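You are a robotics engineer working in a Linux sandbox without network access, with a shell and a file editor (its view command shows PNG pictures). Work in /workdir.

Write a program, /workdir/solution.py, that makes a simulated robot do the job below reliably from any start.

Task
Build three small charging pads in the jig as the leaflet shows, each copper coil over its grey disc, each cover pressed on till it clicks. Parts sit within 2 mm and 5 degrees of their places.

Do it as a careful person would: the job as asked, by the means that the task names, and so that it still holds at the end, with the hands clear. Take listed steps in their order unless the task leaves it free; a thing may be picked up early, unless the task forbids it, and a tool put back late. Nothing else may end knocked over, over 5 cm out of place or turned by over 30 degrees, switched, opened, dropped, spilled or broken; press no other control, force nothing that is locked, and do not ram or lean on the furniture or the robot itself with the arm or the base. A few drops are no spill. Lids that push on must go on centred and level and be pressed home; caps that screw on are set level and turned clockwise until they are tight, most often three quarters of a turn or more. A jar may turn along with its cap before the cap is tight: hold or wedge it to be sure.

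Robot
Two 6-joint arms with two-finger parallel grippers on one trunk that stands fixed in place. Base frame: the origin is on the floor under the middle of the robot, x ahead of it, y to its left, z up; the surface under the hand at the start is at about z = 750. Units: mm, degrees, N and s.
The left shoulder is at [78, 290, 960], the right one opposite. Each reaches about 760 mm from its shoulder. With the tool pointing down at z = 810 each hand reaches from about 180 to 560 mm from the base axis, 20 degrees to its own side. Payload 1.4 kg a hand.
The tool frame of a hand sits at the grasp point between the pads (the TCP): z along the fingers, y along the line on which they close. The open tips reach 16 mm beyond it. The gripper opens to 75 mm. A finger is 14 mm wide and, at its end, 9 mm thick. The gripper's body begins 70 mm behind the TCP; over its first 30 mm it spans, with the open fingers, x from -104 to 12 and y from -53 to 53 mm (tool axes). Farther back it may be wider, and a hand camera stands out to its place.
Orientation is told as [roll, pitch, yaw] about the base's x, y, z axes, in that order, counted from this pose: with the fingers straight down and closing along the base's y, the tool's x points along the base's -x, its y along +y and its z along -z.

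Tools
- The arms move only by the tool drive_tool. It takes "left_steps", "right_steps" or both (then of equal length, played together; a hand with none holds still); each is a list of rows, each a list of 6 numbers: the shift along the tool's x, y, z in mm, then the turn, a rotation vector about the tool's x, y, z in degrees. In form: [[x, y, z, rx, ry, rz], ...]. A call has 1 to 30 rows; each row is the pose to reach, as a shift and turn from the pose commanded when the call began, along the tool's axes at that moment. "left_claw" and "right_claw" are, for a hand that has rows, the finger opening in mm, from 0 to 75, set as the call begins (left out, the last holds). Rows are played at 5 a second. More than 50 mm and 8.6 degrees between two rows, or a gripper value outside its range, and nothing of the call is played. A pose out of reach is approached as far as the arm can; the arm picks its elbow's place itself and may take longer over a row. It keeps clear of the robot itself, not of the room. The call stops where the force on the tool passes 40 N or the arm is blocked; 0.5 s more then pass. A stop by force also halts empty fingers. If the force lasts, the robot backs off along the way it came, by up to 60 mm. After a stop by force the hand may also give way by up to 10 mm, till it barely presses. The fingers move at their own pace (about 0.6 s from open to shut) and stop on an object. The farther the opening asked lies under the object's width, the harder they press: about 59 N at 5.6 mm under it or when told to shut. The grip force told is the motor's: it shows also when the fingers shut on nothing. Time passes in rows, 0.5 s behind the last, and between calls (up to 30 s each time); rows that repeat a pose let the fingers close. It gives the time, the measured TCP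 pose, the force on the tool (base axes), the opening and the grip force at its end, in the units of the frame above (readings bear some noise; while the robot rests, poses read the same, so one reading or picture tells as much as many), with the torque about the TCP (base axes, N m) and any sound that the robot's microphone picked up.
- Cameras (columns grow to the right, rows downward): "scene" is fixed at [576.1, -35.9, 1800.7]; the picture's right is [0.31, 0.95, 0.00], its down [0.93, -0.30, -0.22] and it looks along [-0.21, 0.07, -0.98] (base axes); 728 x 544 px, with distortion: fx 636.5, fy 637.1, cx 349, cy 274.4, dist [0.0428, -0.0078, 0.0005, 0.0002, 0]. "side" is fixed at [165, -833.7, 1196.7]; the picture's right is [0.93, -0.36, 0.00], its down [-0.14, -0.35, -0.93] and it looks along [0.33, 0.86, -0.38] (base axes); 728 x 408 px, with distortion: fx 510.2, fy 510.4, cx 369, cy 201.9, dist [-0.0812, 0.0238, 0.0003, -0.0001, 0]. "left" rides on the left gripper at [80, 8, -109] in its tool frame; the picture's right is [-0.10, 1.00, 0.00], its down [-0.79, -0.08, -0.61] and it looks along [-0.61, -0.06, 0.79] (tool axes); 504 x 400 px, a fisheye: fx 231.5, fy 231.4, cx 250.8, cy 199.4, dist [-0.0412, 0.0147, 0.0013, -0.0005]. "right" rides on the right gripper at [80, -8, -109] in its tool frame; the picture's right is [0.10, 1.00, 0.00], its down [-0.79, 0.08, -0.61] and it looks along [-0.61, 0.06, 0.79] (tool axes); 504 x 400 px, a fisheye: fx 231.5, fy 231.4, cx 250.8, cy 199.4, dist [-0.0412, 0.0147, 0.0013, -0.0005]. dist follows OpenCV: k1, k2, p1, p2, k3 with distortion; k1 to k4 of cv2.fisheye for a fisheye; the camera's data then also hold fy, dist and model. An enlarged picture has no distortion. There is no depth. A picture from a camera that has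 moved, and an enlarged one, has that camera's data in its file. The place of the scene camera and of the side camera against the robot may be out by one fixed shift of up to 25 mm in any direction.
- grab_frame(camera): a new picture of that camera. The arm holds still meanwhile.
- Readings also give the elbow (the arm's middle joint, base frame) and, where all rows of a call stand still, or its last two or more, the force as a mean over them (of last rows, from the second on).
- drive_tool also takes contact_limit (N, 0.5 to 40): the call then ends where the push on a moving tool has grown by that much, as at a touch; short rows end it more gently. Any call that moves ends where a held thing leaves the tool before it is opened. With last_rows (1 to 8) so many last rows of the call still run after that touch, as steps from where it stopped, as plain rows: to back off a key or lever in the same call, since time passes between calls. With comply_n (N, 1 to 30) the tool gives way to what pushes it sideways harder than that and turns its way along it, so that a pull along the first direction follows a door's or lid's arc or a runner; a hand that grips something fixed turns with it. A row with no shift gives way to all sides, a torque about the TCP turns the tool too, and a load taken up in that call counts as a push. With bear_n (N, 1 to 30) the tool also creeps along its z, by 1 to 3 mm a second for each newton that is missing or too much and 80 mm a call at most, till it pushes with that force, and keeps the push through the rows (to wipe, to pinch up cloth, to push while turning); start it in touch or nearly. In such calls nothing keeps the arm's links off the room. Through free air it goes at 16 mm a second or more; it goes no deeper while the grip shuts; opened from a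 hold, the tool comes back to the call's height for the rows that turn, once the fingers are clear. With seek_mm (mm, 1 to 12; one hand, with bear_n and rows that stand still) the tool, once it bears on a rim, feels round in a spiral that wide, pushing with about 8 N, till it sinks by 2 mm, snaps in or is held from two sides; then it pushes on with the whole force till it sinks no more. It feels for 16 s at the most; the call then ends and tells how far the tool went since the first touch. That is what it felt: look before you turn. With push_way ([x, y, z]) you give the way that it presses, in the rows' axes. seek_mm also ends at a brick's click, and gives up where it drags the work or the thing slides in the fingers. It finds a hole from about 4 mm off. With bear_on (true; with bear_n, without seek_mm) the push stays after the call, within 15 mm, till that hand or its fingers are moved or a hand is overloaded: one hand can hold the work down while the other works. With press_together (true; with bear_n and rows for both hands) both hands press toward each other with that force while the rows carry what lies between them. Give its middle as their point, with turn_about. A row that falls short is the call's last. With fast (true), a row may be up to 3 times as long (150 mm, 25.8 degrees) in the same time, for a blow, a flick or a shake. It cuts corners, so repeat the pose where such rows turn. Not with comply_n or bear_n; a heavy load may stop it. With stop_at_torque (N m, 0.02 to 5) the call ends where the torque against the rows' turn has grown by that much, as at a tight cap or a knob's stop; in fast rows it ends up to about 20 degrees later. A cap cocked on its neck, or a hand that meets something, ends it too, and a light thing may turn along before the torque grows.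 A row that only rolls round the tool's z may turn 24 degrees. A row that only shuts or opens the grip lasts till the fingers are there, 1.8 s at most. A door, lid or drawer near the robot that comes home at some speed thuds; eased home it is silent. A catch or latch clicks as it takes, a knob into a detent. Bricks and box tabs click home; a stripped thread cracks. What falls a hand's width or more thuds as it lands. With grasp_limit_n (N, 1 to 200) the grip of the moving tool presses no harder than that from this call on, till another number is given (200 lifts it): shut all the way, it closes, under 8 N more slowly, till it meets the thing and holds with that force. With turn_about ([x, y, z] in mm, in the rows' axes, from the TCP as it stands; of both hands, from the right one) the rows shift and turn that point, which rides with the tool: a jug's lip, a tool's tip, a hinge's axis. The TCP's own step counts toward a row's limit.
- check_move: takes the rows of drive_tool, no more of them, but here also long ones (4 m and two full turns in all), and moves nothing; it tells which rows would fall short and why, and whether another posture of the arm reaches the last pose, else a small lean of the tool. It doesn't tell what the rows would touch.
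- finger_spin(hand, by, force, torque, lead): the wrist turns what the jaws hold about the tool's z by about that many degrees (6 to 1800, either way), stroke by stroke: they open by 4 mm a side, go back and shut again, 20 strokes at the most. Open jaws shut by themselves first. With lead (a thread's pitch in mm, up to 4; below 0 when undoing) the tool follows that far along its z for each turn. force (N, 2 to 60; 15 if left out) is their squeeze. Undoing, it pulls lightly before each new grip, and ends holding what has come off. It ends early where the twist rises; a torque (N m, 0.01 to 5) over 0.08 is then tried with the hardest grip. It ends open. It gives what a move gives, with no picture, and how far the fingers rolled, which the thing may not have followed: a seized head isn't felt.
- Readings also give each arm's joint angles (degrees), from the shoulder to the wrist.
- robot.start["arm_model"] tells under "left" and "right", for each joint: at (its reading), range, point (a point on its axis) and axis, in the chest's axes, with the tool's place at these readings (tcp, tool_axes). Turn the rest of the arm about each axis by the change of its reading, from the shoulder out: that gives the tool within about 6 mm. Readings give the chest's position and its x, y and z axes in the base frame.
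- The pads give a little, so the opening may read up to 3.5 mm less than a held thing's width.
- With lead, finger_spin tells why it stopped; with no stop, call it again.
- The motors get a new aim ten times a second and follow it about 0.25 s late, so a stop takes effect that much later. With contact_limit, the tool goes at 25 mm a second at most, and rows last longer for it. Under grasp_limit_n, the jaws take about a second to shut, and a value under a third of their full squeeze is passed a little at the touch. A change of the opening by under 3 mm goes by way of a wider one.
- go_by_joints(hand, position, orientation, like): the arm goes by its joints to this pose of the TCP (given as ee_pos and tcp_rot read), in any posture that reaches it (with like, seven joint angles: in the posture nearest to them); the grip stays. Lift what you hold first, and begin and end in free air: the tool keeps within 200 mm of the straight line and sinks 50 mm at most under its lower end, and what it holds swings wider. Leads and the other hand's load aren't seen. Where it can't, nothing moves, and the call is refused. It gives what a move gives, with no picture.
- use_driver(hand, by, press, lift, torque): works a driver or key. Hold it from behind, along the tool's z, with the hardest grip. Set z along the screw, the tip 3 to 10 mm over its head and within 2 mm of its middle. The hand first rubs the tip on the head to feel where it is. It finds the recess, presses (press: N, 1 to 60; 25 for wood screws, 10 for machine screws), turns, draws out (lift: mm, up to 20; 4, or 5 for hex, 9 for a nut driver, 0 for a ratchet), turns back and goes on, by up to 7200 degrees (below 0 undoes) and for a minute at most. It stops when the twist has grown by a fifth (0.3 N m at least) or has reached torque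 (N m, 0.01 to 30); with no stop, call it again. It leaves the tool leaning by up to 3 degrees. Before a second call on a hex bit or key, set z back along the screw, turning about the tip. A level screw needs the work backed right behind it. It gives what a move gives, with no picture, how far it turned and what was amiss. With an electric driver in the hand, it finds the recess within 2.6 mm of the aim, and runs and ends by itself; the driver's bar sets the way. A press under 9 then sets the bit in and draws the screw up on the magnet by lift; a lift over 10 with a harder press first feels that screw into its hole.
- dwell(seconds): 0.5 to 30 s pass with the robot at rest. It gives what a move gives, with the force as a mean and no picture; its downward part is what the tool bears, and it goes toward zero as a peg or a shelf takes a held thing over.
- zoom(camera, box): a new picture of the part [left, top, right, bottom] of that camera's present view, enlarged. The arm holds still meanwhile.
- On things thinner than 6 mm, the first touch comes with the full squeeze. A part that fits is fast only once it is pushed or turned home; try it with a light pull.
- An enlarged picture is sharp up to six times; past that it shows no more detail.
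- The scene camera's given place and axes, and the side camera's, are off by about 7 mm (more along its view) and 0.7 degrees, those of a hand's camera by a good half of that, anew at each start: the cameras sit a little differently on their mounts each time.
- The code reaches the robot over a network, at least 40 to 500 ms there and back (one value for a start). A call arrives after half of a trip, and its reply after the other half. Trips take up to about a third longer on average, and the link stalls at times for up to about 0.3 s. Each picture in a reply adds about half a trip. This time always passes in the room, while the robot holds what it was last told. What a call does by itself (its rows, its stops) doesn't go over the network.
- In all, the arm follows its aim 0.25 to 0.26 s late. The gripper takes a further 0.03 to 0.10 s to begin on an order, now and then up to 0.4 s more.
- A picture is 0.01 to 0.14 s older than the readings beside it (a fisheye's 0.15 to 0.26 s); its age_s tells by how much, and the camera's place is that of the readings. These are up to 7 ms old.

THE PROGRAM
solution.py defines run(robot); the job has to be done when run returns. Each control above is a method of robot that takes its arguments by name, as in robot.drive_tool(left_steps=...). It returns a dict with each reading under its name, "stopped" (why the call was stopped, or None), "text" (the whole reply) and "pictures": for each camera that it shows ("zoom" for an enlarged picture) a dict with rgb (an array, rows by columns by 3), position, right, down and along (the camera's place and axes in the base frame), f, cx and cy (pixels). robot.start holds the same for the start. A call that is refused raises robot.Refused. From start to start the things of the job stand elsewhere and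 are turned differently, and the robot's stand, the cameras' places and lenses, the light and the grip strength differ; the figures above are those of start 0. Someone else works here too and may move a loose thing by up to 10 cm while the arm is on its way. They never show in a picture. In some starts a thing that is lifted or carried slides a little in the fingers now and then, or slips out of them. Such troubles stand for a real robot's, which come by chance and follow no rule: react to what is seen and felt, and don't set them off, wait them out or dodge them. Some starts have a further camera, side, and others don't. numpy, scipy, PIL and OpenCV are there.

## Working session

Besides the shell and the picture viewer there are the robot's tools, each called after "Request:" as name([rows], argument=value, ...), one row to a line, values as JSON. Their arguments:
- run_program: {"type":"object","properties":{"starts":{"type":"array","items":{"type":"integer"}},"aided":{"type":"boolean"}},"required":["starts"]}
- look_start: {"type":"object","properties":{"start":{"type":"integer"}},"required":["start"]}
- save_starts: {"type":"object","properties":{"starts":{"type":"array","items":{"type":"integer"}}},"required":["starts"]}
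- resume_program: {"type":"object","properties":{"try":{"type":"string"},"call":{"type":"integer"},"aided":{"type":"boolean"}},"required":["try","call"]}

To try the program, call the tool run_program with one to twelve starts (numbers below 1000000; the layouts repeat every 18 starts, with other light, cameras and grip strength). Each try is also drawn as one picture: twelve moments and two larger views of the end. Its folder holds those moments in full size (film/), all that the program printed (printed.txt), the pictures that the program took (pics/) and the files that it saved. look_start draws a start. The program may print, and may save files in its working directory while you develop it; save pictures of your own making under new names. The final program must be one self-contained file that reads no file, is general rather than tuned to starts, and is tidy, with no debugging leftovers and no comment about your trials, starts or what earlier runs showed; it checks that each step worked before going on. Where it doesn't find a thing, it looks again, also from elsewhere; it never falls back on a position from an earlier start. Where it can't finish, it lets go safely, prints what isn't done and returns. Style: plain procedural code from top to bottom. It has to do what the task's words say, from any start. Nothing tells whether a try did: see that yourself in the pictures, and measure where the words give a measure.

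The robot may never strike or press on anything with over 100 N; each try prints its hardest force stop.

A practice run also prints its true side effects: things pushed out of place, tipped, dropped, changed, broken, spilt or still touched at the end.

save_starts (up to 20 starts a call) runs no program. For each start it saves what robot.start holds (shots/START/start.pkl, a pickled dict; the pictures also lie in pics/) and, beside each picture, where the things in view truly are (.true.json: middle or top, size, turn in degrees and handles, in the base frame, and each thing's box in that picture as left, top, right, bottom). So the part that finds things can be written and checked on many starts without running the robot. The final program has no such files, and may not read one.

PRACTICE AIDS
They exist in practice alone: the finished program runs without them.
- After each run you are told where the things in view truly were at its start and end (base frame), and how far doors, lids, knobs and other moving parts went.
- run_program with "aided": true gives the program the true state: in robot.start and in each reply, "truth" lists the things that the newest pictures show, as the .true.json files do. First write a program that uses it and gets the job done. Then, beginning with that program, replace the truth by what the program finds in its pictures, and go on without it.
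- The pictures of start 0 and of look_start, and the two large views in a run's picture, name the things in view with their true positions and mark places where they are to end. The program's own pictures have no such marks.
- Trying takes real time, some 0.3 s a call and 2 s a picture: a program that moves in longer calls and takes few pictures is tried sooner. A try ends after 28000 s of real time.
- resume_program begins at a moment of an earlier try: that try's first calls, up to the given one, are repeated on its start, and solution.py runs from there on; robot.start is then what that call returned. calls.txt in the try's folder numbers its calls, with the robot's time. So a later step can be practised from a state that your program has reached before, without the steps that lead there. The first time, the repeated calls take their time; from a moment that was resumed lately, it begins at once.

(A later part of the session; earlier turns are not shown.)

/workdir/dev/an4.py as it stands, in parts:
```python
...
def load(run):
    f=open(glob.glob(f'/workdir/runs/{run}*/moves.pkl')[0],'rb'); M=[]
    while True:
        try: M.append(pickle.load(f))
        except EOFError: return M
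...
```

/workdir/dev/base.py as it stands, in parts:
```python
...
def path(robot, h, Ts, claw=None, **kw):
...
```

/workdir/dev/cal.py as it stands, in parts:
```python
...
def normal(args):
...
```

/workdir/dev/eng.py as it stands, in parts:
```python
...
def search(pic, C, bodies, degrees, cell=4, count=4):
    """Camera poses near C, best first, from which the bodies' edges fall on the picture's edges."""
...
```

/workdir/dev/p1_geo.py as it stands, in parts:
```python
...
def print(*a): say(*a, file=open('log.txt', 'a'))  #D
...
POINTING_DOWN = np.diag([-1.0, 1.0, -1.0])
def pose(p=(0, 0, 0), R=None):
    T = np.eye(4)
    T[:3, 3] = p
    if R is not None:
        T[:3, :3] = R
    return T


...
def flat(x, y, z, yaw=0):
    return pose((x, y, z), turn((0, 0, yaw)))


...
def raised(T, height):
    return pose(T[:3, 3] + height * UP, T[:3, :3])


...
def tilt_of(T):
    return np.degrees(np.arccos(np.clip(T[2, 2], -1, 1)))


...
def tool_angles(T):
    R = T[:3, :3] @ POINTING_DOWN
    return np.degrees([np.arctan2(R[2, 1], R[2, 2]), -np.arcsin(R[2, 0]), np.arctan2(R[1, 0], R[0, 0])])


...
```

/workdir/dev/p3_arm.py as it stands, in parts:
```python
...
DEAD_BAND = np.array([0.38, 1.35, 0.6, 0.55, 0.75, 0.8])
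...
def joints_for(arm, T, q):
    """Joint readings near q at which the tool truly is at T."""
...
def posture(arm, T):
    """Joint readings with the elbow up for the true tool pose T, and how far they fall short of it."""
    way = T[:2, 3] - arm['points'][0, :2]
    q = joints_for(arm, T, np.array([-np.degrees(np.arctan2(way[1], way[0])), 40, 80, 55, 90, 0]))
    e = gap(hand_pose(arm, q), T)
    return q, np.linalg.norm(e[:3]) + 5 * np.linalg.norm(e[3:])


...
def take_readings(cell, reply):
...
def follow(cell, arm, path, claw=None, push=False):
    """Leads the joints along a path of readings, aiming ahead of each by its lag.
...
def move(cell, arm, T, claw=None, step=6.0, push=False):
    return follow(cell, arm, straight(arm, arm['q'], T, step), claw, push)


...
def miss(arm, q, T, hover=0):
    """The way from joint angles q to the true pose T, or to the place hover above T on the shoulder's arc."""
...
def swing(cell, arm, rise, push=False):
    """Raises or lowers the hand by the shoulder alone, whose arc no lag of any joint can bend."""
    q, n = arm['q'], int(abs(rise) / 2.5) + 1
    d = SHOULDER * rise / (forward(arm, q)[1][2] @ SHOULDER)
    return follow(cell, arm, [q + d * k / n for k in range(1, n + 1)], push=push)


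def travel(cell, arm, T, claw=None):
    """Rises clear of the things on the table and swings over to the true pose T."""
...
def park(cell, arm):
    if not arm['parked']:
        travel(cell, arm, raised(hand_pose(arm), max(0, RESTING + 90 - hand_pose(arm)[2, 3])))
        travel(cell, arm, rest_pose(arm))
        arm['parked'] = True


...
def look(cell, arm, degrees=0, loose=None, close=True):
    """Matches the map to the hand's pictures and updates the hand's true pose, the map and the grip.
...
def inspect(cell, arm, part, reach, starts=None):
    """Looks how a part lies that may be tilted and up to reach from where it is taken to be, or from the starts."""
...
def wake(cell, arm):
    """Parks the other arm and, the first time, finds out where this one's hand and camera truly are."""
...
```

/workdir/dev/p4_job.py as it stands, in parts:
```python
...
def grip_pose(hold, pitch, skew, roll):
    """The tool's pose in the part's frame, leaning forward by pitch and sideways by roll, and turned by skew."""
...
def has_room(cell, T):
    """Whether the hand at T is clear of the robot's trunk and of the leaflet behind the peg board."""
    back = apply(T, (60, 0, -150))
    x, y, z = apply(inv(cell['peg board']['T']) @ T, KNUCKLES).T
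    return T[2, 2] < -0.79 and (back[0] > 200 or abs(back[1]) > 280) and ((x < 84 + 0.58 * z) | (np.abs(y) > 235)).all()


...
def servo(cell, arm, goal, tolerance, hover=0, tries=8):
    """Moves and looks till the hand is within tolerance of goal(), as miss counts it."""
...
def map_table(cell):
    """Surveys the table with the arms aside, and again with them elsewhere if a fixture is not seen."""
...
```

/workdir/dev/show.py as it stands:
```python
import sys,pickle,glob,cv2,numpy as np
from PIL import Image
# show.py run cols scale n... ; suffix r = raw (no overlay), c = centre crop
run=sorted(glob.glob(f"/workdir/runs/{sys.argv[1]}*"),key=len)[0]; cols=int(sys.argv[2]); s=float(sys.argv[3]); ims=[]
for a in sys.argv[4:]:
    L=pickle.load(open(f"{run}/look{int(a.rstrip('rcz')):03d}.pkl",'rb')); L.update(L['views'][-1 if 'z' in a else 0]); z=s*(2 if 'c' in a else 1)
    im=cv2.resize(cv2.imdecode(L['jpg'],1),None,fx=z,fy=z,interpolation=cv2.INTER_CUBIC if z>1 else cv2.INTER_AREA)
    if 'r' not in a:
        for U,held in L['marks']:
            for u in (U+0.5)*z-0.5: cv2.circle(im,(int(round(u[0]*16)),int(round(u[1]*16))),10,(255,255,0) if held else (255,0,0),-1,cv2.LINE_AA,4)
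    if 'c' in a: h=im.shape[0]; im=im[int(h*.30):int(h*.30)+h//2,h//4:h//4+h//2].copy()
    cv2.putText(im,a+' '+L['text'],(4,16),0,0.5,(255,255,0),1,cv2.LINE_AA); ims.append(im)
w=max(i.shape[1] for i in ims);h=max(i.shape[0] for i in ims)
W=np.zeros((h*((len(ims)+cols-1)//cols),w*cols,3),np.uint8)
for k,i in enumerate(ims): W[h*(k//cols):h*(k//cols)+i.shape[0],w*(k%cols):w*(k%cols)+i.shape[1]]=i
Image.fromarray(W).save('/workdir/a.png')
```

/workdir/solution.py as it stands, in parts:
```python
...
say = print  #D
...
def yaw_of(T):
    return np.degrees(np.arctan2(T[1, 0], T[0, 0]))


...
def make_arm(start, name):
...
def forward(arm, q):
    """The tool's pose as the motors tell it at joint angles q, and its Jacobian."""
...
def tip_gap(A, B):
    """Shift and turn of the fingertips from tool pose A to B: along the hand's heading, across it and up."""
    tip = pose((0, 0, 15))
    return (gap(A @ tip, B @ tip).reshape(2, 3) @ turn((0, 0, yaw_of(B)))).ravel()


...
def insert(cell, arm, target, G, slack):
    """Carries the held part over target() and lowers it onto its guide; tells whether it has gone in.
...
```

```bash
cd /workdir; c() { grep -v "^   move" | sed -E 's/ +/ /g; s/\[ /[/g; s/ \]/]/g; s/(\.[0-9])[0-9]+/\1/g' | cut -c1-${1:-150}; }; tail -22 runs/021_start4/log.txt | c; head -8 runs/021_start4/log.txt | c; sed -n '1,/NOTE slipped/p' runs/021_start25/log.txt | grep "^==\|NOTE\|placed" | c; cat > dev/t_lost.py <<'E'
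import sys
sys.path.insert(0,'/workdir')
import solution
from solution import *
from PIL import Image
solution.print=say
for f in sys.argv[1:]:
    top,kind,T,cell=pickle.load(open(f,'rb'))
    Image.fromarray(top['rgb']).save('/workdir/a.png')
    say(kind,T[:3,3],yaw_of(T))
E
ls runs/021_start25 | grep -v look; cd dev; OMP_NUM_THREADS=1 python t_lost.py ../runs/021_start25/lost*.pkl
```

```text
 true copper coil [316, 89, 776] yaw -101.0 tilt 1
 look 114 r 0.6 off [0.0 0.3 0.5 0.0 -0.1 0.0] pe:0.7/92 di:0.4/172 di:0.5/78 co:0.5/120 bo:0.7/344 bo:0.4/51 bo:0.5/110 ji:0.6/599 sh:0.9/28 sh:0.5/5
 down 2 [-0.0 -0.5 1.1 -0.9 0.8 -0.3] lowest 2.4 [-0.6 -1. 2.3]
 true copper coil [316, 89, 775] yaw -101.0 tilt 0
 look 115 r 0.5 [0.5 0.5] off [0.2 -0.1 -0.5 0.0 0.1 -0.0] pe:0.8/108 di:0.3/218 di:0.4/69 co:0.5/107 bo:0.7/330 bo:0.4/47 bo:0.5/112 ji:0.6/654 sh:0.
 inspect [0.5 0.5 0.5 0.3 0.1] [-0.1 0.0 -0.9 0.6 -2.2 -0.1]
 placed [-0.2 -0.5 0.1 -0.2 -1.4 -0.3] tilt 1.5
CHECKPOINT 729.3
FAIL board 0
CHECKPOINT 729.3
FAIL board 1
CHECKPOINT 729.3
FAIL board 2
CHECKPOINT 729.3
Pad 1 is not done, it lacks: board, cover
Pad 2 is not done, it lacks: board, cover
Pad 3 is not done, it lacks: board, cover
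 jump miss [0.2 1.1 -0.6 0.1 0.9 2.5]
 jump miss [0.1 0.9 -0.6 0.4 0.8 2.3]
survey peg board 0.6 [433.6 -10.1 766.] 0.4 [588. 12.6 1726.5] [0.7 0.5 0.5 0.5 0.4 0.4 0.4 0.6 0.6 0.5]
survey jig 0.6 [274.9 -21.2 766.] -0.3 [588. 12.6 1721.9] [0.6]
survey cover rack 0.7 [332.6 -319.1 766.] -0.4 [588. 12.6 1720.2] [0.6 0.7 0.7 0.6]
survey shell rack 0.4 [369.1 294.9 766.] -3.3 [588. 12.6 1726.5] [0.6 0.5 0.4 0.4]
shift [-35.0 -22.2]
== shell [469.0 289.3 766.] to [274.5 -121.2] left (0, 0, 0) 4 3.4
== shell [411.1 340.6 766.] to [397.3 -99.3] left (15, 0, 0) 19 2.5
 placed [0.4 0.3 0.1 0.6 -0. -0.1] tilt 0.6
== shell [510.3 342.0 766.] to [395.8 100.6] left (0, 0, 0) 5 161.6
 placed [-0.0 0.0 0.0 -0.0 0.1 -0.0] tilt 0.1
== shell [610.0 342.3 766.] to [410.3 340.9] left (20, -90, 0) 41 226.6
 placed [-1.5 -0.0 0.9 -0.1 0.3 0.0] tilt 0.4
== shell [408.2 340.6 766.] to [396.6 0.6] left (0, 0, 0) 4 285.7
NOTE slipped shell 39.7 319.0 [450.7 196.6 816.8]
calls.txt
cp_1061.pkl
cp_1119.pkl
cp_161.pkl
cp_226.pkl
cp_387.pkl
cp_513.pkl
cp_639.pkl
cp_722.pkl
cp_803.pkl
cp_866.pkl
cp_996.pkl
film
film.png
follows.pkl
log.txt
lost327.pkl
moves.pkl
pics
printed.txt
solution.py
top.pkl
shell [449.74 195.47 804.81] 49.339040367357576
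```

View /workdir/a.png

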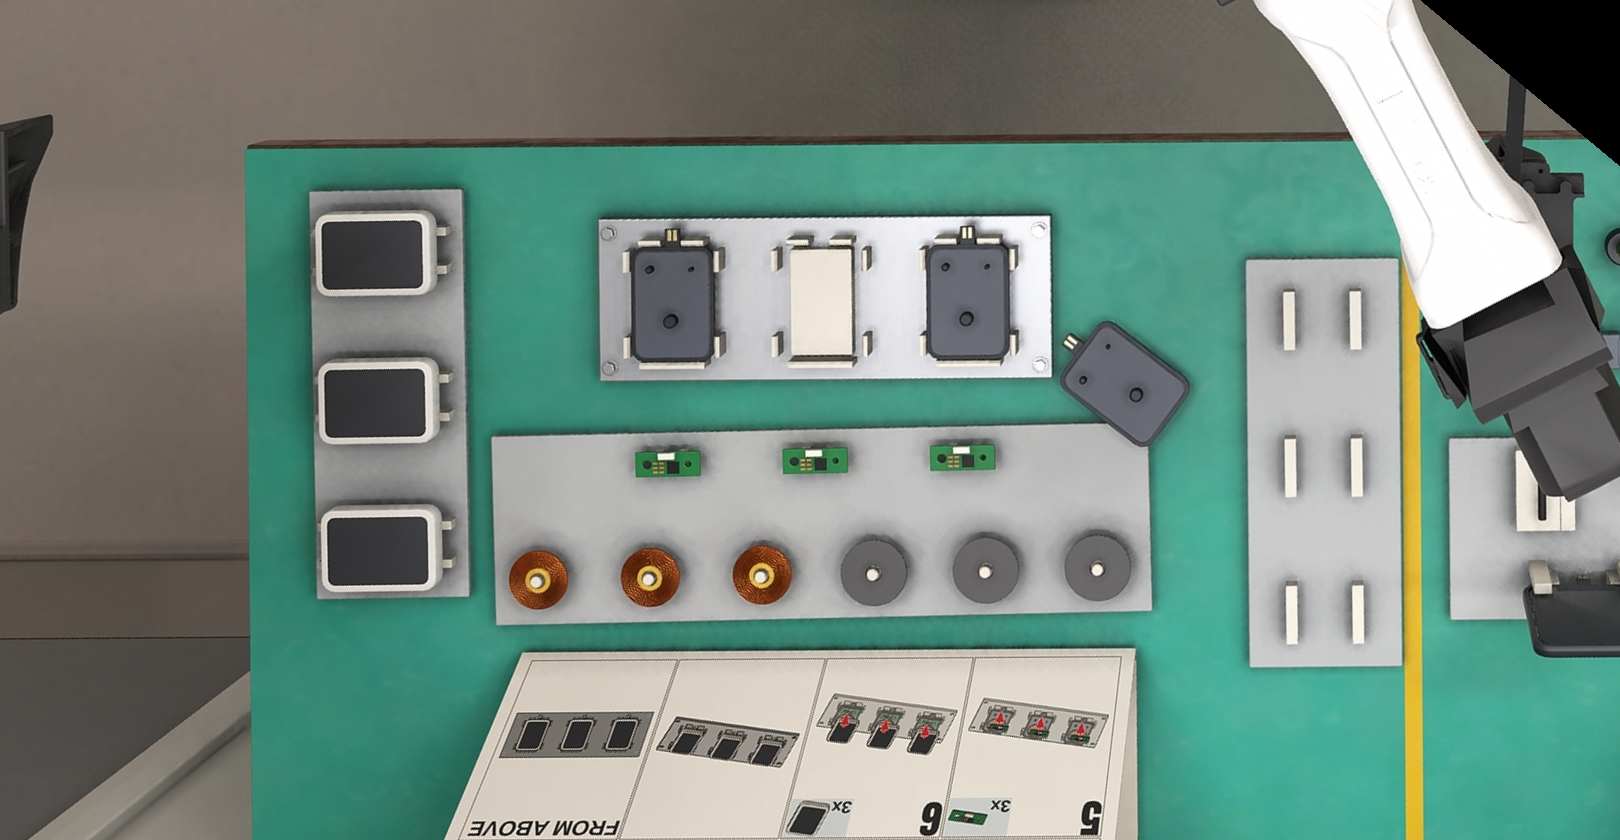

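```bash
cd /workdir; c() { grep -v "^   move" | sed -E 's/ +/ /g; s/\[ /[/g; s/ \]/]/g; s/(\.[0-9])[0-9]+/\1/g; s/ (pe|co|di|bo|sh|ji):.*//' | cut -c1-${1:-130}; }; n=$(grep -n "^== cover" runs/021_start21/log.txt | sed -n 3p | cut -d: -f1); grep "^== cover\|FAIL" runs/021_start21/log.txt | c | head -5; tail -n +$n runs/021_start21/log.txt | c | head -48; echo ------ 32;  n=$(grep -n "^== cover" runs/021_start32/log.txt | sed -n 3p | cut -d: -f1); tail -n +$n runs/021_start32/log.txt | c | head -70
```

```text
== cover [479.2 -264.6 766.] to [422.8 158.8] right (25, 0, 0) 29 1202.5
== cover [579.6 -259.3 766.] to [423.0 58.2] right (0, 0, 0) 5 1400.0
== cover [679.1 -254.4 766.] to [478.6 -265.2] right (0, -19.2, 16) 54 1493.7
== cover [679.7 -255.1 766.] to [478.9 -265.5] right (0, -19.2, 16) 54 1547.7
== cover [685.2 -255.9 765.9] to [476.7 -265.3] right (-12, -16.8, 14) 157 1598.4
== cover [679.1 -254.4 766.] to [478.6 -265.2] right (0, -19.2, 16) 54 1493.7
 look 252 r 0.7 [0.7 0.7] off [-1.6 -0.0 -0.1 -0.0 0.3 -0.0]
 look 253 r 0.7 [0.7 0.7] off [-0.5 -0.3 -0.7 0.2 -0.1 0.1]
 servo [0.2 -0.9 1.3 -0.0 0.2 -0.1]
 servo [0.2 -0.9 -14.6 -0.0 0.2 -0.1]
 look 254 r 0.7 off [-0.3 0.0 0.3 -0.0 -0.1 -0.0]
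 servo [0.4 -0.9 -4.8 0.3 0.4 0.0]
 look 255 r 0.7 off [-0.0 0.2 0.0 -0.0 -0. -0.0]
 servo [0.4 -0.9 -4.8 0.3 0.5 0.0]
 look 256 r 0.7 off [-0.1 -0.2 0.2 -0.0 0.0 0.0]
 servo [0.2 -0.1 -5.0 0.6 0.5 0.1]
 look 257 r 0.7 off [0.0 -0.3 0.2 0. -0.0 -0.0]
 servo [0.3 -0.2 -5.2 0.9 0.7 0.2]
 look 258 r 0.7 off [0.0 -0.2 -0.2 0.0 0.0 0.0]
 servo [0.6 -0.1 -5.2 0.9 0.9 0.5]
 look 259 r 0.7 off [0. -0.0 0.0 -0.0 0.0 -0.0]
 servo [0.7 -0.1 -5.3 0.9 0.9 0.6]
 look 260 r 0.7 off [0.0 0.3 0.2 -0.1 -0.0 -0.0]
 servo [0.7 -0.1 -5.2 0.8 1.0 0.6]
 look 261 r 0.7 off [0.0 -0.4 0.0 0.0 0.0 -0.0]
 servo [0.8 -0.1 -5.2 0.8 1.3 0.6]
 jump miss [0.0 -0.1 0.5 -0.4 -0.0 0.0]
 look 262 r 0.5 [0.7 0.7] off [1.0 -0.9 -1.0 0.4 0.7 -0.0]
 inspect [0.7 0.7 0.7 0.7 0.5 0.5] [1.1 -0.0 -0.0 0.7 0.6 -0.5]
 placed [1.0 0.3 -0.0 1.0 -1.2 179.5] tilt 1.0
== cover [679.7 -255.1 766.] to [478.9 -265.5] right (0, -19.2, 16) 54 1547.7
 look 264 r 0.7 [0.7 0.7] off [-0.9 0.2 -0.4 -0.2 -0.4 -0.0]
 true top cover [663, -274, 771] yaw 1.0 tilt 0
 look 265 r 0.6 [0.7 0.7] off [-1.7 0.4 0.2 -0.4 -0.5 -0.0]
 servo [-1.9 -0.5 -5.7 1.2 -0. -1.4]
 look 266 r 0.7 off [1.3 1.1 0.0 0.3 0.0 0.1]
 servo [0.2 -1.4 7.7 -0.0 0.0 0.5]
 look 267 r 0.7 off [0.0 -0.6 0.0 0.0 0.0 -0.0]
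 servo [-0.1 -0.3 1.1 0.1 -0.0 0.2]
 servo [-0.1 -0.3 -14.8 0.1 -0.0 0.2]
 true top cover [665, -275, 771] yaw -1.0 tilt 0
 look 268 r 0.6 off [-0.6 -0.3 0.4 -0.2 -0.2 0.1]
 servo [-0.6 2.6 -5.2 1.3 -0.2 -1.6]
 look 269 r 0.6 off [0.1 -0.6 1.0 -0.0 0.0 -0.2]
 servo [0.5 2.4 -7.5 0.8 0.1 -0.2]
 true top cover [667, -275, 771] yaw -3.0 tilt 0
 look 270 r 0.4 off [-4. 1.2 -4.1 0.0 -0.1 1.0]
 servo [-0.3 0.3 -8.1 1.1 0.7 -1.6]
 true top cover [668, -275, 771] yaw -4.0 tilt 0
 look 271 r 0.7 off [2.5 -0.6 2.5 -0.0 -0.2 -0.7]
 servo [-0.9 3.1 -4.5 0.7 1.0 -0.3]
 look 272 r 0.7 off [0.7 0.3 0.4 0.0 0.2 -0.1]
 servo [-0.4 1.9 -4.3 0.1 0.9 -0.3]
------ 32
== cover [643.4 -269.4 766.] to [442.9 -271.7] right (0, -8.4, 7) 27 1475.2
 look 217 r 0.7 [0.7 0.7 0.7] off [-9.5 1.6 -5.0 0.1 0.3 0.1]
 look 218 r 0.5 [0.7 0.7] off [-1.2 -0.7 -1.9 -0.2 1.1 -0.0]
 servo [0.6 -2.8 4.6 -1.2 -0.4 -0.0]
 servo [0.6 -2.8 -11.3 -1.2 -0.4 -0.0]
 look 219 r 0.7 off [4.2 -0.0 6.7 0.2 -1.4 -0.0]
 servo [-0.7 2.9 -1.5 0.3 0.0 -0.6]
 look 220 r 0.7 off [-0.7 0.7 -2.5 -0.0 -0.0 0.0]
 servo [0.2 -3.7 8.1 -1.2 -0.1 -0.1]
 look 221 r 0.7 off [-0.1 0.2 4.0 0.0 -0.1 -0.0]
 servo [-0.3 0.0 -5.1 -0.1 0.0 -0.1]
 true top cover [630, -266, 771] yaw 2.0 tilt 0
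 look 222 r 0.7 off [-1.0 1.2 -0.0 -0.3 0.1 -0.1]
 servo [-2.7 4.0 -14.4 1.5 -0.0 1.6]
 look 223 r 0.7 off [1.7 -1.1 -1.2 0.2 0.0 -0.0]
 servo [-0.3 3.7 -2.6 1.1 0.9 1.0]
 look 224 r 0.6 off [-2.5 0.5 -5.2 0.1 0.5 0.2]
 servo [0.1 -2.4 3.3 0.0 0.8 -0.9]
 look 225 r 0.7 off [2.9 -0.6 6.0 -0.2 -0.7 -0.2]
 servo [-0.0 0.8 -3.1 0.7 0.8 0.0]
 true top cover [629, -265, 771] yaw 1.0 tilt 0
 look 226 r 0.3 off [0.9 -0.3 1.6 0.4 0.2 -0.0]
 servo [-0.2 2.8 -6.8 0.9 1.3 0.0]
 jump miss [-0. -0.2 0.3 -0.3 -0. -0.0]
 true top cover [630, -265, 771] yaw 0.0 tilt 0
 look 227 r 0.6 [0.7 0.7] off [-0.4 -1.0 -3.4 0.8 1.1 0.0]
 inspect [0.7 0.7 0.7 0.7 0.7 0.7] [0.5 0.2 -2.6 1.4 1.6 -0.8]
 placed [3.0 -1.4 -2.6 -2.5 2.2 -179.5] tilt 2.2
== cover [645.1 -270.6 766.] to [442.0 -271.0] right (0, -8.4, 7) 27 1538.4
 look 229 r 0.7 [0.7 0.7] off [-2.7 1.2 2.1 -1.0 -1.0 -0.0]
 true top cover [631, -265, 771] yaw 0.0 tilt 0
 look 230 r 0.3 [0.7 0.7] off [10.1 0.7 16.4 -0.2 -3.8 0.1]
 servo [-0.2 0.8 -0.1 1.2 -0.2 0.]
 servo [-0.2 0.8 -16.1 1.2 -0.2 0.]
 true top cover [638, -265, 779] yaw 0.0 tilt 44
 look 231 r 0.2 [0.2 0.4 0.4 0.2] off [-12.8 0.3 -15.7 0.5 3.4 0.1]
 servo [0.6 -5.6 5.8 -1.0 0.0 0.3]
 look 232 r 0.6 off [-5.5 -0.1 -0.8 -0.5 0.3 -0.1]
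 servo [0.6 -3.3 -7.2 0.9 -0.1 -0.0]
 look 233 r 0.7 off [5.9 -1.4 -1.5 0.4 -0.1 -0.]
 servo [1.0 3.1 6.5 0.3 1.7 0.7]
 look 234 r 0.6 off [-1.0 0.8 5.9 -0.3 -0.9 0.1]
 servo [-1.1 0.5 -9.1 1.7 -0.0 -1.3]
 look 235 r 0.7 off [0.3 -0.2 -4.0 0.2 0.5 -0.0]
 servo [0.2 -1.8 7.2 -0.2 -0.0 0.8]
STOPPED stopped in row 6 (right hand): the force on the tool passed its limit at 40 N (the readings are from after the stop); the 
 jump miss [0.0 -1.3 0.2 -0.8 -0.0 0.0]
 jump miss [-0.0 0.0 -0.4 0.4 -0.0 -0.0]
 true top cover [641, -264, 784] yaw 174.0 tilt 90
 true cover board [515, -262, 758] yaw -90.0 tilt 0
 look 236 r 0.5 [0.6 0.6 0.6 0.6] off [4.8 -2.9 4.9 2.2 -0.0 0.]
 inspect [0.3 0.2 0.2 0.2 0.2 0.2] [0.1 4.1 7.5 11.8 2.9 0.5]
 placed [3.2 2.6 7.5 4.8 -18.4 178.2] tilt 12.2
== cover [645.2 -266.2 773.5] to [442.0 -270.9] right (0, -13.2, 11) 48 1581.3
 look 238 r 0.5 [0.5 0.5 0.5 0.5] off [-1.7 0.9 0.0 -1.1 -0.0 -0.1]
 look 239 r 0.3 [0.4 0.4 0.4 0.4 0.4 0.4 0.4] off [-2.0 2.4 13.0 0.2 -4.8 0.6]
 servo [-2.7 -0.7 -16.5 4.5 1.2 -0.7]
 true top cover [640, -264, 784] yaw -5.0 tilt 89
 look 240 r 0.3 [0.4 0.4 0.4 0.2] off [-2.9 0.6 -5.7 -1.9 1.0 -0.1]
 servo [1.9 -13.4 16.0 2.9 0.5 2.2]
 look 241 r 0.3 [0.4 0.4 0.4 0.4] off [-0.3 1.4 15.7 0.0 -4.0 0.1]
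 servo [-1.7 1. -23.6 10.1 2.2 2.4]
STOPPED stopped in row 15 (right hand): the force on the tool passed its limit at 40 N (the readings are from after the stop); the
 jump miss [-0.0 -2.2 2.0 -1.4 0.0 0.0]
 jump miss [-0.0 -0.0 -0.8 0.4 -0. 0.0]
 look 242 r 0.5 [0.5 0.5 0.5] off [3.6 -2.4 -2.7 1.2 1.0 -0.1]
 inspect [0.3 0.3 0.3 0.3 0.3 0.2] [1.2 15.3 2.3 -10.2 -0.2 1.0]
== cover [646.1 -253.8 776.1] to [441.0 -270.8] right (-12, -20.4, 17) 79 1618.4
 look 244 r 0.4 [0.4 0.4 0.4 0.4 0.4 0.4 0.4] off [1.0 4.0 -3.6 -1.4 0.3 0.5]
 look 245 r 0.3 [0.4 0.4 0.4 0.4 0.4 0.4] off [1.2 -0.8 -2.0 -0.5 -0.3 0.2]
```

```bash
cd /workdir; c() { sed -E 's/ +/ /g; s/\[ /[/g; s/ \]/]/g; s/(\.[0-9])[0-9]+/\1/g; s/ (pe|co|di|bo|sh|ji):.*//' | cut -c1-${1:-130}; }; n=$(grep -n "^== cover" runs/021_start32/log.txt | sed -n 3p | cut -d: -f1); tail -n +$n runs/021_start32/log.txt | grep "move\|REACH" | c | head -11; python - <<'E'
import pickle,numpy as np
np.set_printoptions(precision=1,suppress=True,linewidth=200)
def load(f):
    o=[]; f=open(f,'rb')
    while True:
        try:o.append(pickle.load(f))
        except EOFError: return o
M=load('runs/021_start32/moves.pkl')
import re
for m in M:
    t=float(re.search(r'time: ([\d.]+)',m['text']).group(1))
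    if 1485<t<1530: print(t,m['aim'],m['q'],m['q']-m['aim'])
print(M[-30]['text'][:900])
S=pickle.load(open('shots/0/start.pkl','rb')); print(S['arm_model']['right'])
E
python dev/show.py 021_start32 4 0.7 218 219 222 230
```

```text
 move 1491.8s dq [-46.6 15.4 -35.1 10.9 1.4 51.9] miss [-0.0 0.7 -0.6 0.9 0.3 0.1] [-3.0 -1.3 -5.1]
 move 1495.9s dq [-0.0 3.5 -0.3 -4.6 -0.1 -0.0] miss [0.0 -0.2 1.1 -0.6 0. -0.0] [-1.0 0.1 -2.7]
 move 1501.0s dq [0. 0. 2.6 -3.3 -0.1 -0.5] miss [0.0 -0.0 1.3 -0.8 -0.0 -0.] [-1.7 0.8 -5.5]
 move 1505.3s dq [0. 0. 0.2 0.4 0. 0.3] miss [-0.0 0.7 -0.3 0.5 0.0 0.1] [-2.6 -0.8 -5.4]
 move 1509.9s dq [0. 0. -1.9 0.9 0. 0.] miss [-0.0 -0.3 0.5 -0.2 0.0 0.0] [-0.0 -0.2 0.7]
 move 1514.2s dq [0. 0. 1.2 -1.1 0. 0.] miss [-0.0 -1.1 -0.8 0.1 -0.0 -0.0] [5.9 -0.5 14.8]
 move 1519.3s dq [-0.4 0. 3.5 -2.4 -0.7 -1.3] miss [0.0 -0.4 0.2 -0.4 -0.2 0.2] [2.3 0.7 3.7]
 move 1523.5s dq [0. 0. 0.5 0. 0. -1.5] miss [-0.0 0.3 -1.3 0.9 -0.0 0.1] [0.9 -0.5 2.6]
 move 1527.8s dq [0. 0. -0.7 0.3 0. 1.1] miss [0.0 -0.1 1.0 -0.4 -0.0 -0.1] [-2.1 0.6 -3.4]
 move 1532.1s dq [0. 0.3 0. 0. 0. 0.1] miss [0. -0.6 0.3 -0.2 -0.0 -0.1] [1.6 0.1 5.0]
 move 1537.2s dq [-0.0 0.5 -7.6 6.5 -0.0 0.0] miss [-0.0 -0.8 0.3 0.4 -0.0 0.0] [-1.1 -0.1 6.]
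1491.8 [-0.7 69.2 27.8 72.4 89.3 96.6] [-0.7 70.1 27.3 73.4 89.6 96.7] [-0.   0.9 -0.4  1.   0.3  0.1]
1495.9 [-0.8 73.4 26.9 68.6 89.3 96.6] [-0.8 73.4 28.1 68.1 89.4 96.6] [ 0.   0.   1.2 -0.5  0.1 -0. ]
1501.0 [-0.8 73.2 30.3 64.8 89.2 96.1] [-0.7 73.4 32.  63.8 89.2 96.1] [ 0.1  0.1  1.7 -0.9  0.   0. ]
1505.3 [-0.7 73.2 31.8 64.4 89.2 96.4] [-0.8 74.1 31.9 64.8 89.2 96.6] [-0.1  0.9  0.2  0.4  0.1  0.1]
1509.9 [-0.8 73.9 29.6 65.8 89.2 96.5] [-0.8 73.8 30.6 65.5 89.3 96.6] [-0.  -0.1  0.9 -0.3  0.1  0.1]
1514.2 [-0.8 73.6 31.3 64.4 89.2 96.6] [-0.9 72.6 31.  64.5 89.2 96.5] [-0.  -0.9 -0.3  0.1  0.  -0. ]
1519.3 [-1.4 72.5 34.2 62.1 88.5 95.1] [-1.4 72.2 34.7 61.6 88.2 95.4] [ 0.  -0.2  0.5 -0.5 -0.2  0.3]
1523.5 [-1.4 72.  34.9 61.7 88.2 93.8] [-1.4 72.6 34.  62.6 88.2 94. ] [-0.   0.6 -1.   0.9 -0.   0.2]
1527.8 [-1.4 72.4 33.  63.  88.2 95. ] [-1.4 72.4 34.3 62.5 88.2 95. ] [ 0.1  0.   1.3 -0.5 -0.  -0. ]
time: 1537.2
left_ee_pos: [252.8, 459.9, 960.0]
left_tcp_rot: [0.7, -0.6, -3.4]
left_contact_force: [-0.1, -0.6, 0.6]
left_torque: [0.03, 0.06, -0.04]
left_gripper_width: 70.3
left_gripper_force: 0.1
left_joint angles: [-33.5, 2.0, 0.0, 107.0, 70.1, 90.2, -36.9]
left_elbow: [83.9, 316.5, 1223.0]
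right_ee_pos: [635.6, -265.1, 830.1]
right_tcp_rot: [11.5, 2.9, -96.0]
right_contact_force: [4.6, -0.3, 0.7]
right_torque: [-0.03, 0.07, 0.03]
right_gripper_width: 71.7
right_gripper_force: 0.1
right_joint angles: [-1.4, 71.9, 0.0, 27.1, 69.3, 88.1, 95.0]
right_elbow: [330.1, -306.0, 1041.4]
right joints allow a turn about the tool's z of: [20.0, 0.0]
chest position: [0.1, -0.2, 960.0]
chest axes: [[1.0, 0.0, 0.0], [0.0, 1.0, 0.0], [0.0, 0.0, 1.0]]
{'at': [31.66, 16.47, 0.0, 87.96, 75.43, 89.33, 31.12], 'range': [[-148.0, 173.0], [-88.0, 118.0], [0.0, 0.0], [2.0, 175.0], [-88.0, 88.0], [2.0, 178.0], [-118.0, 118.0]], 'point': [[60.0, -300.0, -40.9], [77.0, -289.5, 0.0], [77.0, -289.5, 0.0], [140.7, -250.2, 253.2], [355.4, -117.8, 250.2], [389.2, -97.0, 176.3], [355.4, -117.3, 140.9]], 'axis': [[0.0, 0.0, 1.0], [-0.5249, 0.8512, 0.0], [0.0, 0.0, 0.0], [-0.5249, 0.8512, 0.0], [-0.5249, 0.8512, 0.0], [-0.8512, -0.5249, -0.0025], [-0.004, 0.0112, -0.9999]], 'slides': [False, False, False, False, False, False, False], 'tcp': [310.9, -116.3, 10.1], 'tool_axes': [[-1.0, -0.0094, 0.0039], [-0.0094, 0.9999, 0.0112], [-0.004, 0.0112, -0.9999]]}
```

View /workdir/a.png

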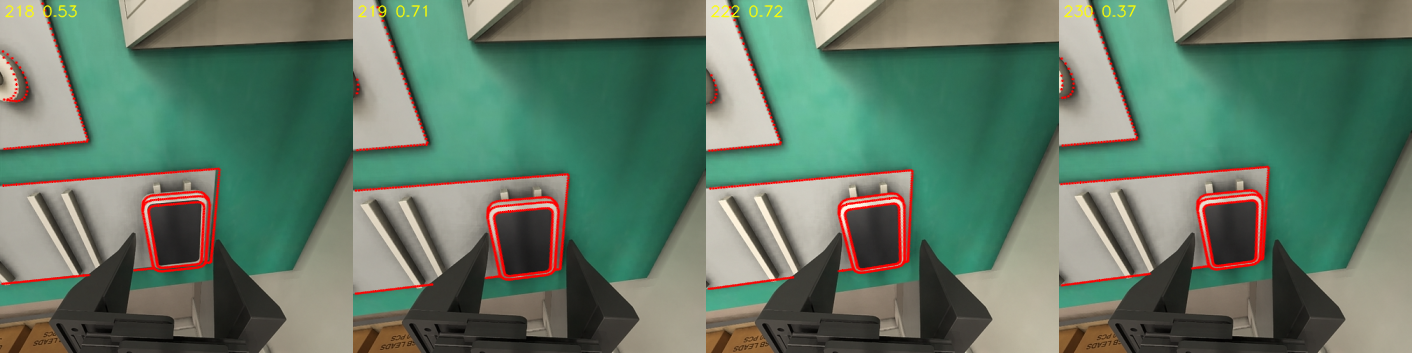

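```bash
cd /workdir
cat > dev/t_elbow.py <<'E'
import sys,glob
sys.path.insert(0,'/workdir')
from solution import *
def load(f):
    o=[]; f=open(f,'rb')
    while True:
        try:o.append(pickle.load(f))
        except EOFError: return o
S=pickle.load(open('/workdir/shots/0/start.pkl','rb')); A={n:make_arm(S,n) for n in('left','right')}
R=[]
for f in glob.glob('/workdir/runs/%s_*/follows.pkl'%sys.argv[1]):
    for m in load(f):
        if m['push']: continue
        a=A[m['name']]; G=forward(a,m['goal'])[0]
        if G[2,3]>830: continue
        e=tip_gap(G,forward(a,m['q'])[0]); R.append((m['goal'][2],m['n'],np.hypot(*e[:2]),abs(e[2])))
R=np.array(R)
for lo,hi in ((20,30),(30,35),(35,40),(40,45),(45,50),(50,55),(55,60),(60,70),(70,85),(85,130)):
    for nm,sel in (('short',R[:,1]<=2),('long',R[:,1]>2)):
        r=R[(R[:,0]>=lo)&(R[:,0]<hi)&sel]
        if len(r): say(lo,hi,nm,len(r),'xy',np.percentile(r[:,2],[50,90]),'z',np.percentile(r[:,3],[50,90]),end=' | ')
    say()
E
cd dev; python t_elbow.py 021; cd ..; for s in 19; do grep -B8 -A6 STOPPED runs/021_start$s/log.txt | sed -E 's/ +/ /g; s/\[ /[/g; s/ \]/]/g; s/(\.[0-9])[0-9]+/\1/g; s/ (pe|co|di|bo|sh|ji):.*//' | cut -c1-150; done; for s in 0 9 4 3 2 21 19 25 26 32; do echo $s $(grep "^==" runs/021_start$s/log.txt | awk '{printf "%s ", substr($2,1,3)}'); done
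```

```text
20 30 short 88 xy [1.56 3.09] z [2.11 6.05] | 20 30 long 84 xy [2.18 7.99] z [ 5.95 12.01] | 
30 35 short 59 xy [1.15 3.22] z [2.21 6.67] | 30 35 long 72 xy [1.81 4.46] z [ 3.43 10.57] | 
35 40 short 81 xy [1.01 1.97] z [2.23 4.77] | 35 40 long 95 xy [1.63 4.56] z [3.11 9.77] | 
40 45 short 173 xy [0.89 2.44] z [2.17 4.09] | 40 45 long 128 xy [1.23 3.03] z [2.5  8.11] | 
45 50 short 150 xy [0.96 2.25] z [1.2  3.17] | 45 50 long 117 xy [1.34 3.09] z [2.34 5.89] | 
50 55 short 121 xy [0.72 1.91] z [0.75 2.01] | 50 55 long 65 xy [1.04 2.16] z [1.55 4.46] | 
55 60 short 48 xy [0.62 1.35] z [0.51 2.55] | 55 60 long 47 xy [1.31 2.82] z [1.8 5.4] | 
60 70 short 113 xy [0.86 1.96] z [1.09 2.97] | 60 70 long 89 xy [0.95 2.01] z [1.33 3.02] | 
70 85 short 132 xy [0.89 2.14] z [0.5  1.53] | 70 85 long 102 xy [0.93 2.21] z [1.01 2.6 ] | 
85 130 short 209 xy [0.6  1.64] z [0.45 1.2 ] | 85 130 long 387 xy [0.98 2.25] z [0.73 2.25] | 
 placed [0.5 0.4 0.0 0.1 -0.2 0.0] tilt 0.3
CHECKPOINT 115.8
== shell [594.6 296.3 766.] to [412.7 -27.2] left (5, 0, 0) 10 115.8
 move 125.1s dq [-58.1 11.4 -30.7 33.3 -14.5 28.3] miss [-0.0 0.2 0.4 -3.3 -0. -0.1] [11.7 1.1 -3.3]
 look 18 l 0.6 [0.6 0.6 0.6 0.6] off [-5.3 -4.8 0.5 0.0 -0.4 0.0]
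 move 129.2s dq [-0.4 4.2 -0.4 -0.8 -0.0 -0.8] miss [0.0 0.4 -0.5 0.5 0.0 0.3] [-0.9 -0.3 -1.4]
 look 19 l 0.6 [0.5 0.5] off [-1.7 -0.1 0.6 -0.1 0.4 -0.0]
 servo [-1.2 5.7 0.8 0.6 0.1 -0.2]
STOPPED stopped in row 8 (left hand): the force on the tool passed its limit at 40 N (the readings are from after the stop); the commanded pose is now
 jump miss [0.0 -1.4 0.4 -0.9 0.0 0.0]
 move 134.0s dq [0. 0.8 -1.9 0. 0. -0.0] miss [0.1 0.3 3. -2.5 0.0 -0.0] [-2.4 -1.0 -16.5]
 move 137.2s dq [-0.0 -2.5 -0.4 3.0 -0.0 -0.0] miss [-0.0 -0.0 -0.9 0.3 -0.0 0.0] [2.2 0.3 4.3]
 jump miss [0.0 -1.2 -1. -1.9 0.0 0.0]
 true bottom shell [587, 307, 771] yaw -6.0 tilt 0
 look 20 l 0.6 [0.6 0.6] off [-6.0 0.0 -4.8 -0.1 1.2 -0.0]
0 she she she dis dis dis coi coi coi coi boa boa boa boa boa cov cov cov
9 she she she she dis dis dis dis coi coi coi boa boa boa cov cov cov cov cov cov
4 she she she dis dis dis coi coi coi
3 she she she she dis dis dis coi coi coi boa boa boa cov cov cov cov cov cov cov cov
2 she she she she dis dis dis coi coi coi boa boa boa boa cov cov cov cov
21 she she she she dis dis dis coi coi coi coi boa boa boa cov cov cov cov cov cov cov cov cov cov cov cov cov cov
19 she she she she dis dis dis coi coi coi coi boa boa boa boa cov cov cov cov
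25 she she she she dis dis dis dis dis dis coi coi coi boa boa boa cov cov
26 she she she dis dis dis dis dis coi coi coi coi coi boa boa boa boa cov cov cov
32 she she she dis dis dis coi coi coi boa boa boa cov cov cov cov cov cov
```

```bash
cd /workdir/dev; cat > x2.py <<'E'


def turn_cover(cell, cover, depth=5):
    arm = cell['arms'][int(cover['T'][1, 3] < 0)]
    way = cover['T'][:2, 3] - arm['points'][0, :2]
    off = (np.degrees(np.arctan2(way[1], way[0])) - yaw_of(cover['T'])) % 180
    hold = dict(x=0, z=9.8, width=68, tips=9.8, upper=99)
    skew = off - 30 if off > 60 else None
    G = flat(0, 0, 0, 180 * 0) @ grip_pose(hold, 35, 58, 0)
    if np.dot((cover['T'] @ G)[:2, 2], way) < 0:
        G = flat(0, 0, 0, 180) @ G
    def goal(height=0, angle=0):
        return raised(cover['T'] @ flat(0, 0, 0, angle) @ G, height)
    print('== turn', off, posture(arm, goal(0)), posture(arm, goal(0, 60)), has_room(cell, goal(0)), has_room(cell, goal(0, 60)))
    travel(cell, arm, goal(45), 68)
    look(cell, arm, 4, (cover, (3, 3, 0, 0, 0, 3)), close=False)
    move(cell, arm, goal(12), step=12); look(cell, arm, 1.5)
    servo(cell, arm, goal, (1.5, 1.5, 2, 1, 2, 3), 5)
    swing(cell, arm, miss(arm, arm['q'], goal())[2] - depth, push=True)
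    print('force', arm['force'])
    look(cell, arm, 1.5)
    path = [arm['q']]
    for a in range(0, 61, 3):
        path.append(joints_for(arm, goal(-depth, a), path[-1]))
    follow(cell, arm, path[1:], push=True)
    print('force', arm['force'])
    cover['T'] = cover['T'] @ flat(0, 0, 0, 60)
    swing(cell, arm, 25)
    inspect(cell, arm, cover, 12, [cover['T'] @ flat(0, 0, 0, a) for a in range(-64, 9, 8)])
    print('after', cover['T'][:3, 3], yaw_of(cover['T']), tilt_of(cover['T']))


def joint_test(cell, arm):
    rng = np.random.default_rng(1)
    for r, pitch in ((520, 0), (545, 0), (565, 0), (470, 0), (380, 0)):
        T = pose((60 + r, -300, 850), POINTING_DOWN)
        travel(cell, arm, T)
        q0 = arm['q']
        for k in range(14):
            q = arm['q']
            d = (q0 + rng.normal(0, [0.2, 0.6, 0.8, 0.8, 0.5, 0.6]) - q) * (rng.random(6) < 0.6)
            sense = np.sign(d)
            aim = q + d + DEAD_BAND * sense
            like = np.zeros(7); like[arm['joints']] = aim
            A = forward(arm, aim)[0]; t = cell['time']
            take_readings(cell, cell['robot'].go_by_joints(hand=arm['name'], position=A[:3, 3].tolist(), orientation=tool_angles(A).tolist(), like=like.tolist()))
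            q1, t1 = arm['q'], cell['time']; arm['aim'] = A
            if k % 2:
                take_readings(cell, cell['robot'].dwell(seconds=2))
            print('J', r, '%.0f %.1fs' % (q0[2], t1 - t), 'd', d, 'lag', aim - q1, 'creep', arm['q'] - q1)
            pickle.dump(dict(r=r, q=q, d=d, aim=aim, q1=q1, q2=arm['q']), open('jt.pkl', 'ab'))


def run(robot):
    cell = dict(robot=robot, arms=[make_arm(robot.start, name) for name in ('left', 'right')], pads=[{}, {}, {}], snaps=0, loud=True, cap=1e9, shift=1e3)
    take_readings(cell, robot.start)
    map_table(cell)
    arm = cell['arms'][1]
    wake(cell, arm)
    cover = max([b for b in cell['bodies'] if b['kind'] == 'cover'], key=lambda b: b['T'][0, 3])
    turn_cover(cell, cover)
    joint_test(cell, arm)
    park(cell, arm)
E
cat p1_geo.py p2_vis.py p3_arm.py p4_job.py x2.py > ../solution.py; cd ..; python -c "import solution"
```

```text
(no output)
```

Request:
run_program(starts=[3], aided=true)

```text
start 3: the program ran to its end; ended at 259 s after 147 calls; force stops 0; side effects: none; picture: runs/022_start3/film.png
truly, at the start (base frame, mm): bottom shell middle [383.0, 365.0, 771.0], turned 5.0 degrees; ferrite disc middle [587.0, 216.0, 767.0], turned -89.0 degrees; copper coil middle [591.0, -12.0, 767.0], turned -89.0 degrees; circuit board middle [512.0, 125.0, 768.0], turned -89.0 degrees; bottom shell middle [482.0, 374.0, 771.0], turned 5.0 degrees; ferrite disc middle [588.0, 140.0, 767.0], turned -89.0 degrees; copper coil middle [592.0, -88.0, 767.0], turned -89.0 degrees; circuit board middle [513.0, 25.0, 768.0], turned -89.0 degrees; bottom shell middle [582.0, 382.0, 771.0], turned 5.0 degrees; ferrite disc middle [590.0, 64.0, 767.0], turned -89.0 degrees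; copper coil middle [593.0, -164.0, 767.0], turned -89.0 degrees; circuit board middle [515.0, -75.0, 768.0], turned -89.0 degrees; top cover middle [461.0, -283.0, 771.0], turned 3.0 degrees; top cover middle [561.0, -279.0, 771.0], turned 3.0 degrees; top cover middle [660.0, -274.0, 771.0], turned 3.0 degrees; shell board middle [482.0, 380.0, 758.0], turned -85.0 degrees
truly, at the end (base frame, mm): bottom shell middle [383.0, 365.0, 771.0], turned 5.0 degrees; ferrite disc middle [587.0, 216.0, 767.0], turned -89.0 degrees; copper coil middle [591.0, -12.0, 767.0], turned -89.0 degrees; circuit board middle [512.0, 125.0, 768.0], turned -89.0 degrees; bottom shell middle [482.0, 374.0, 771.0], turned 5.0 degrees; ferrite disc middle [588.0, 140.0, 767.0], turned -89.0 degrees; copper coil middle [592.0, -88.0, 767.0], turned -89.0 degrees; circuit board middle [513.0, 25.0, 768.0], turned -89.0 degrees; bottom shell middle [582.0, 382.0, 771.0], turned 5.0 degrees; ferrite disc middle [590.0, 64.0, 767.0], turned -89.0 degrees; copper coil middle [593.0, -164.0, 767.0], turned -89.0 degrees; circuit board middle [515.0, -75.0, 768.0], turned -89.0 degrees; top cover middle [461.0, -283.0, 771.0], turned 3.0 degrees; top cover middle [561.0, -279.0, 771.0], turned 3.0 degrees; top cover middle [663.0, -275.0, 771.0], turned 9.0 degrees; post cap middle [375.0, 495.0, 757.0], turned -90.0 degrees
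```

```bash
cd /workdir; c() { sed -E 's/ +/ /g; s/\[ /[/g; s/ \]/]/g; s/(\.[0-9][0-9])[0-9]+/\1/g; s/ (pe|co|di|bo|sh|ji):.*//' | cut -c1-${1:-170}; }; sed -n '/== turn/,/^after/p' runs/022_start3/log.txt | c; grep "^J 545\|^J 470" runs/022_start3/log.txt | c | sed -n '2,9p;16,21p'; python dev/show.py 022_start3 3 0.9 5 6 7
```

```text
== turn 90.58 (array([4.78, 64.61, 51.8 , 34.21, 106.2 , 30.43]), np.float64(3.94e-05)) (array([-2.33, 63.51, 54.13, 31.89, 69.25, -26.62]), np.float64(7.77e-05)) True Tr
 move 39.1s dq [-24.74 4.98 7.9 -41.19 16.86 0.92] miss [0.04 0.25 0.38 -0.03 -0.03 0.03] [-2.09 0.29 -4.63]
 look 3 r 0.72 [0.72 0.72 0.72] off [-5.08 -0.98 -1.2 0.02 0.29 0.14]
 move 42.6s dq [0.03 2.84 1. -4.71 0.1 0.01] miss [0.07 -0.05 -0.44 0.34 0.03 -0.] [0.79 0.68 2.55]
 look 4 r 0.61 [0.68 0.68 0.68] off [0.35 -0.87 -0.2 -0.17 -0.21 -0.22]
 servo [-2.28 -2.17 -9.42 0.02 -0.38 0.04]
 move 46.9s dq [0. 1.05 0. -0.79 0. 0.37] miss [-0.01 -0.47 0.17 -0.11 -0.01 -0.1] [0.93 -0.07 3.87]
 look 5 r 0.60 off [0.15 -0.04 -0.17 0.01 0.03 0.]
 servo [0.23 -0.36 -3.72 0.26 -0.48 0.33]
 move 50.4s dq [0. 0.37 0. 0. 0. 0.09] miss [0.03 -0.24 -0.09 0.09 0. -0.1] [0.7 0.33 2.8]
 look 6 r 0.60 off [-0.14 -0.4 0.09 0.03 -0.06 -0.06]
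 servo [0.07 -0.53 -2.91 0.23 -0.41 0.35]
 move 53.7s dq [0. 0. 0.62 -0.6 -0.26 -0.57] miss [-0.04 0.06 -0.45 0.3 -0.09 0.2] [0.86 0.07 1.55]
 look 7 r 0.60 off [-0.18 0.34 -0.01 0.03 -0.02 0.02]
 servo [-0.03 0.41 -1.54 0.34 -0.29 -0.12]
 move 57.4s dq [0. 1.15 0. 0. 0. 0.] miss [0.01 -0.69 0.56 -0.5 0.05 0.01] [1.34 0.09 4.4]
force [-5. -0.6 4.3]
 true top cover [661, -274, 771] yaw 3.0 tilt 0
 look 8 r 0.58 [0.64 0.64] off [0.45 0.03 1.38 0. -0.01 -0.01]
 move 65.1s dq [-7.02 -0.72 2.98 -2.99 -36.96 -56.89] miss [-0.08 -0.36 -0.22 -1.15 -0.37 -0.1] [6.53 -0.1 6.87]
force [-13.9 2.4 2.6]
 move 69.2s dq [0. -2.48 0. 0. 0. 0.] miss [0.09 0.54 -0.1 -0.02 -0.1 -0.1] [-0.8 1.25 -4.75]
 true top cover [663, -275, 771] yaw 9.0 tilt 0
 look 9 r 0.51 [0.59 0.43 0.59 0.59] off [-1.45 2.14 -0.46 0.18 0.09 0.09]
 inspect [0.58 0.58 0.58 0.58 0.58 0.57 0.43 0.31 0.27 0.27 0.12] [1.83 -0.38 0.1 -0.39 -0.2 -53.74]
after [672.7 -266.64 766.1] 98.86 0.42
J 545 24 1.0s d [-0. 0. 0. -0. -0.26 0.] lag [0.05 -0.87 2.22 -1.06 -0.81 0.05] creep [-0.01 -0.19 0.52 -0.23 -0.2 -0.01]
J 545 24 1.0s d [-0.29 -0.44 0. -0. 0. -0.] lag [-0.37 -2.25 1.41 -0.85 0. -0.] creep [0. 0. 0. 0. 0. 0.]
J 545 24 1.0s d [-0.11 -0. 3.7 -0. -0.02 1.22] lag [-0.3 0.52 0.19 0.46 -0.59 0.91] creep [-0.03 -0.27 1.64 -0.29 -0.02 0.37]
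J 545 24 1.0s d [0.29 -0. -1.86 -1.22 0.65 -1.35] lag [0.34 -0.66 0.92 -1.38 0.78 -0.98] creep [0. 0. 0. 0. 0. 0.]
J 545 24 1.0s d [-0. -0. 0. -1.26 0.37 0.03] lag [0.07 0.27 0.51 -0.88 0.73 0.8] creep [-0.03 -0.27 1.8 -1.43 0. 0.07]
J 545 24 1.0s d [-0. -0. 0. 1.56 -0.1 -0.] lag [-0. -0.39 0.58 -0.19 -0.66 0.1] creep [0. 0. 0. 0. 0. 0.]
J 545 24 1.0s d [0.01 -0. 1.36 -1.19 0. -0.5] lag [0.28 0.59 0.31 -0.6 -0.1 -0.92] creep [0.02 0.06 0.27 -0.51 -0. -0.18]
J 545 24 1.0s d [-0.41 -0. -0.72 -0.03 -0. 0.] lag [-0.45 -0.7 0.42 -0.62 0.01 -0.06] creep [0. 0. 0. 0. 0. 0.]
J 470 41 1.0s d [0.46 -1.14 1.4 -0.69 0. -0.52] lag [0.46 -2.06 0.9 -0.61 0.01 -0.71] creep [0.09 -0.14 0.2 -0.05 -0. -0.11]
J 470 41 1.0s d [0. -0.26 0. 0. -0. -0.] lag [0.06 -1.76 0.31 -0.25 -0. -0.04] creep [0. 0. 0. 0. 0. 0.]
J 470 41 1.0s d [-0.17 0. 0. 0.66 -0. 0.6] lag [-0.28 -0.05 -0.03 0.62 -0.01 0.68] creep [-0.02 0.05 -0.03 0.26 -0. 0.18]
J 470 41 1.0s d [0.04 0.68 0. -1.43 -0.48 -1.79] lag [0.19 1.56 -0.25 -0.56 -0.62 -0.91] creep [0. 0. 0. 0. 0. 0.]
J 470 41 1.0s d [-0. 0.01 0. 1.18 0. 0.83] lag [0.06 1.11 0.19 0.74 -0.02 0.99] creep [0.04 -0.08 0.29 -0.03 -0. 0.34]
J 470 41 1.0s d [-0. 0. 0. 0.17 0. -1.38] lag [-0.01 -0.13 0.27 0.02 -0.03 -1.09] creep [0. 0. 0. 0. 0. 0.]
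```

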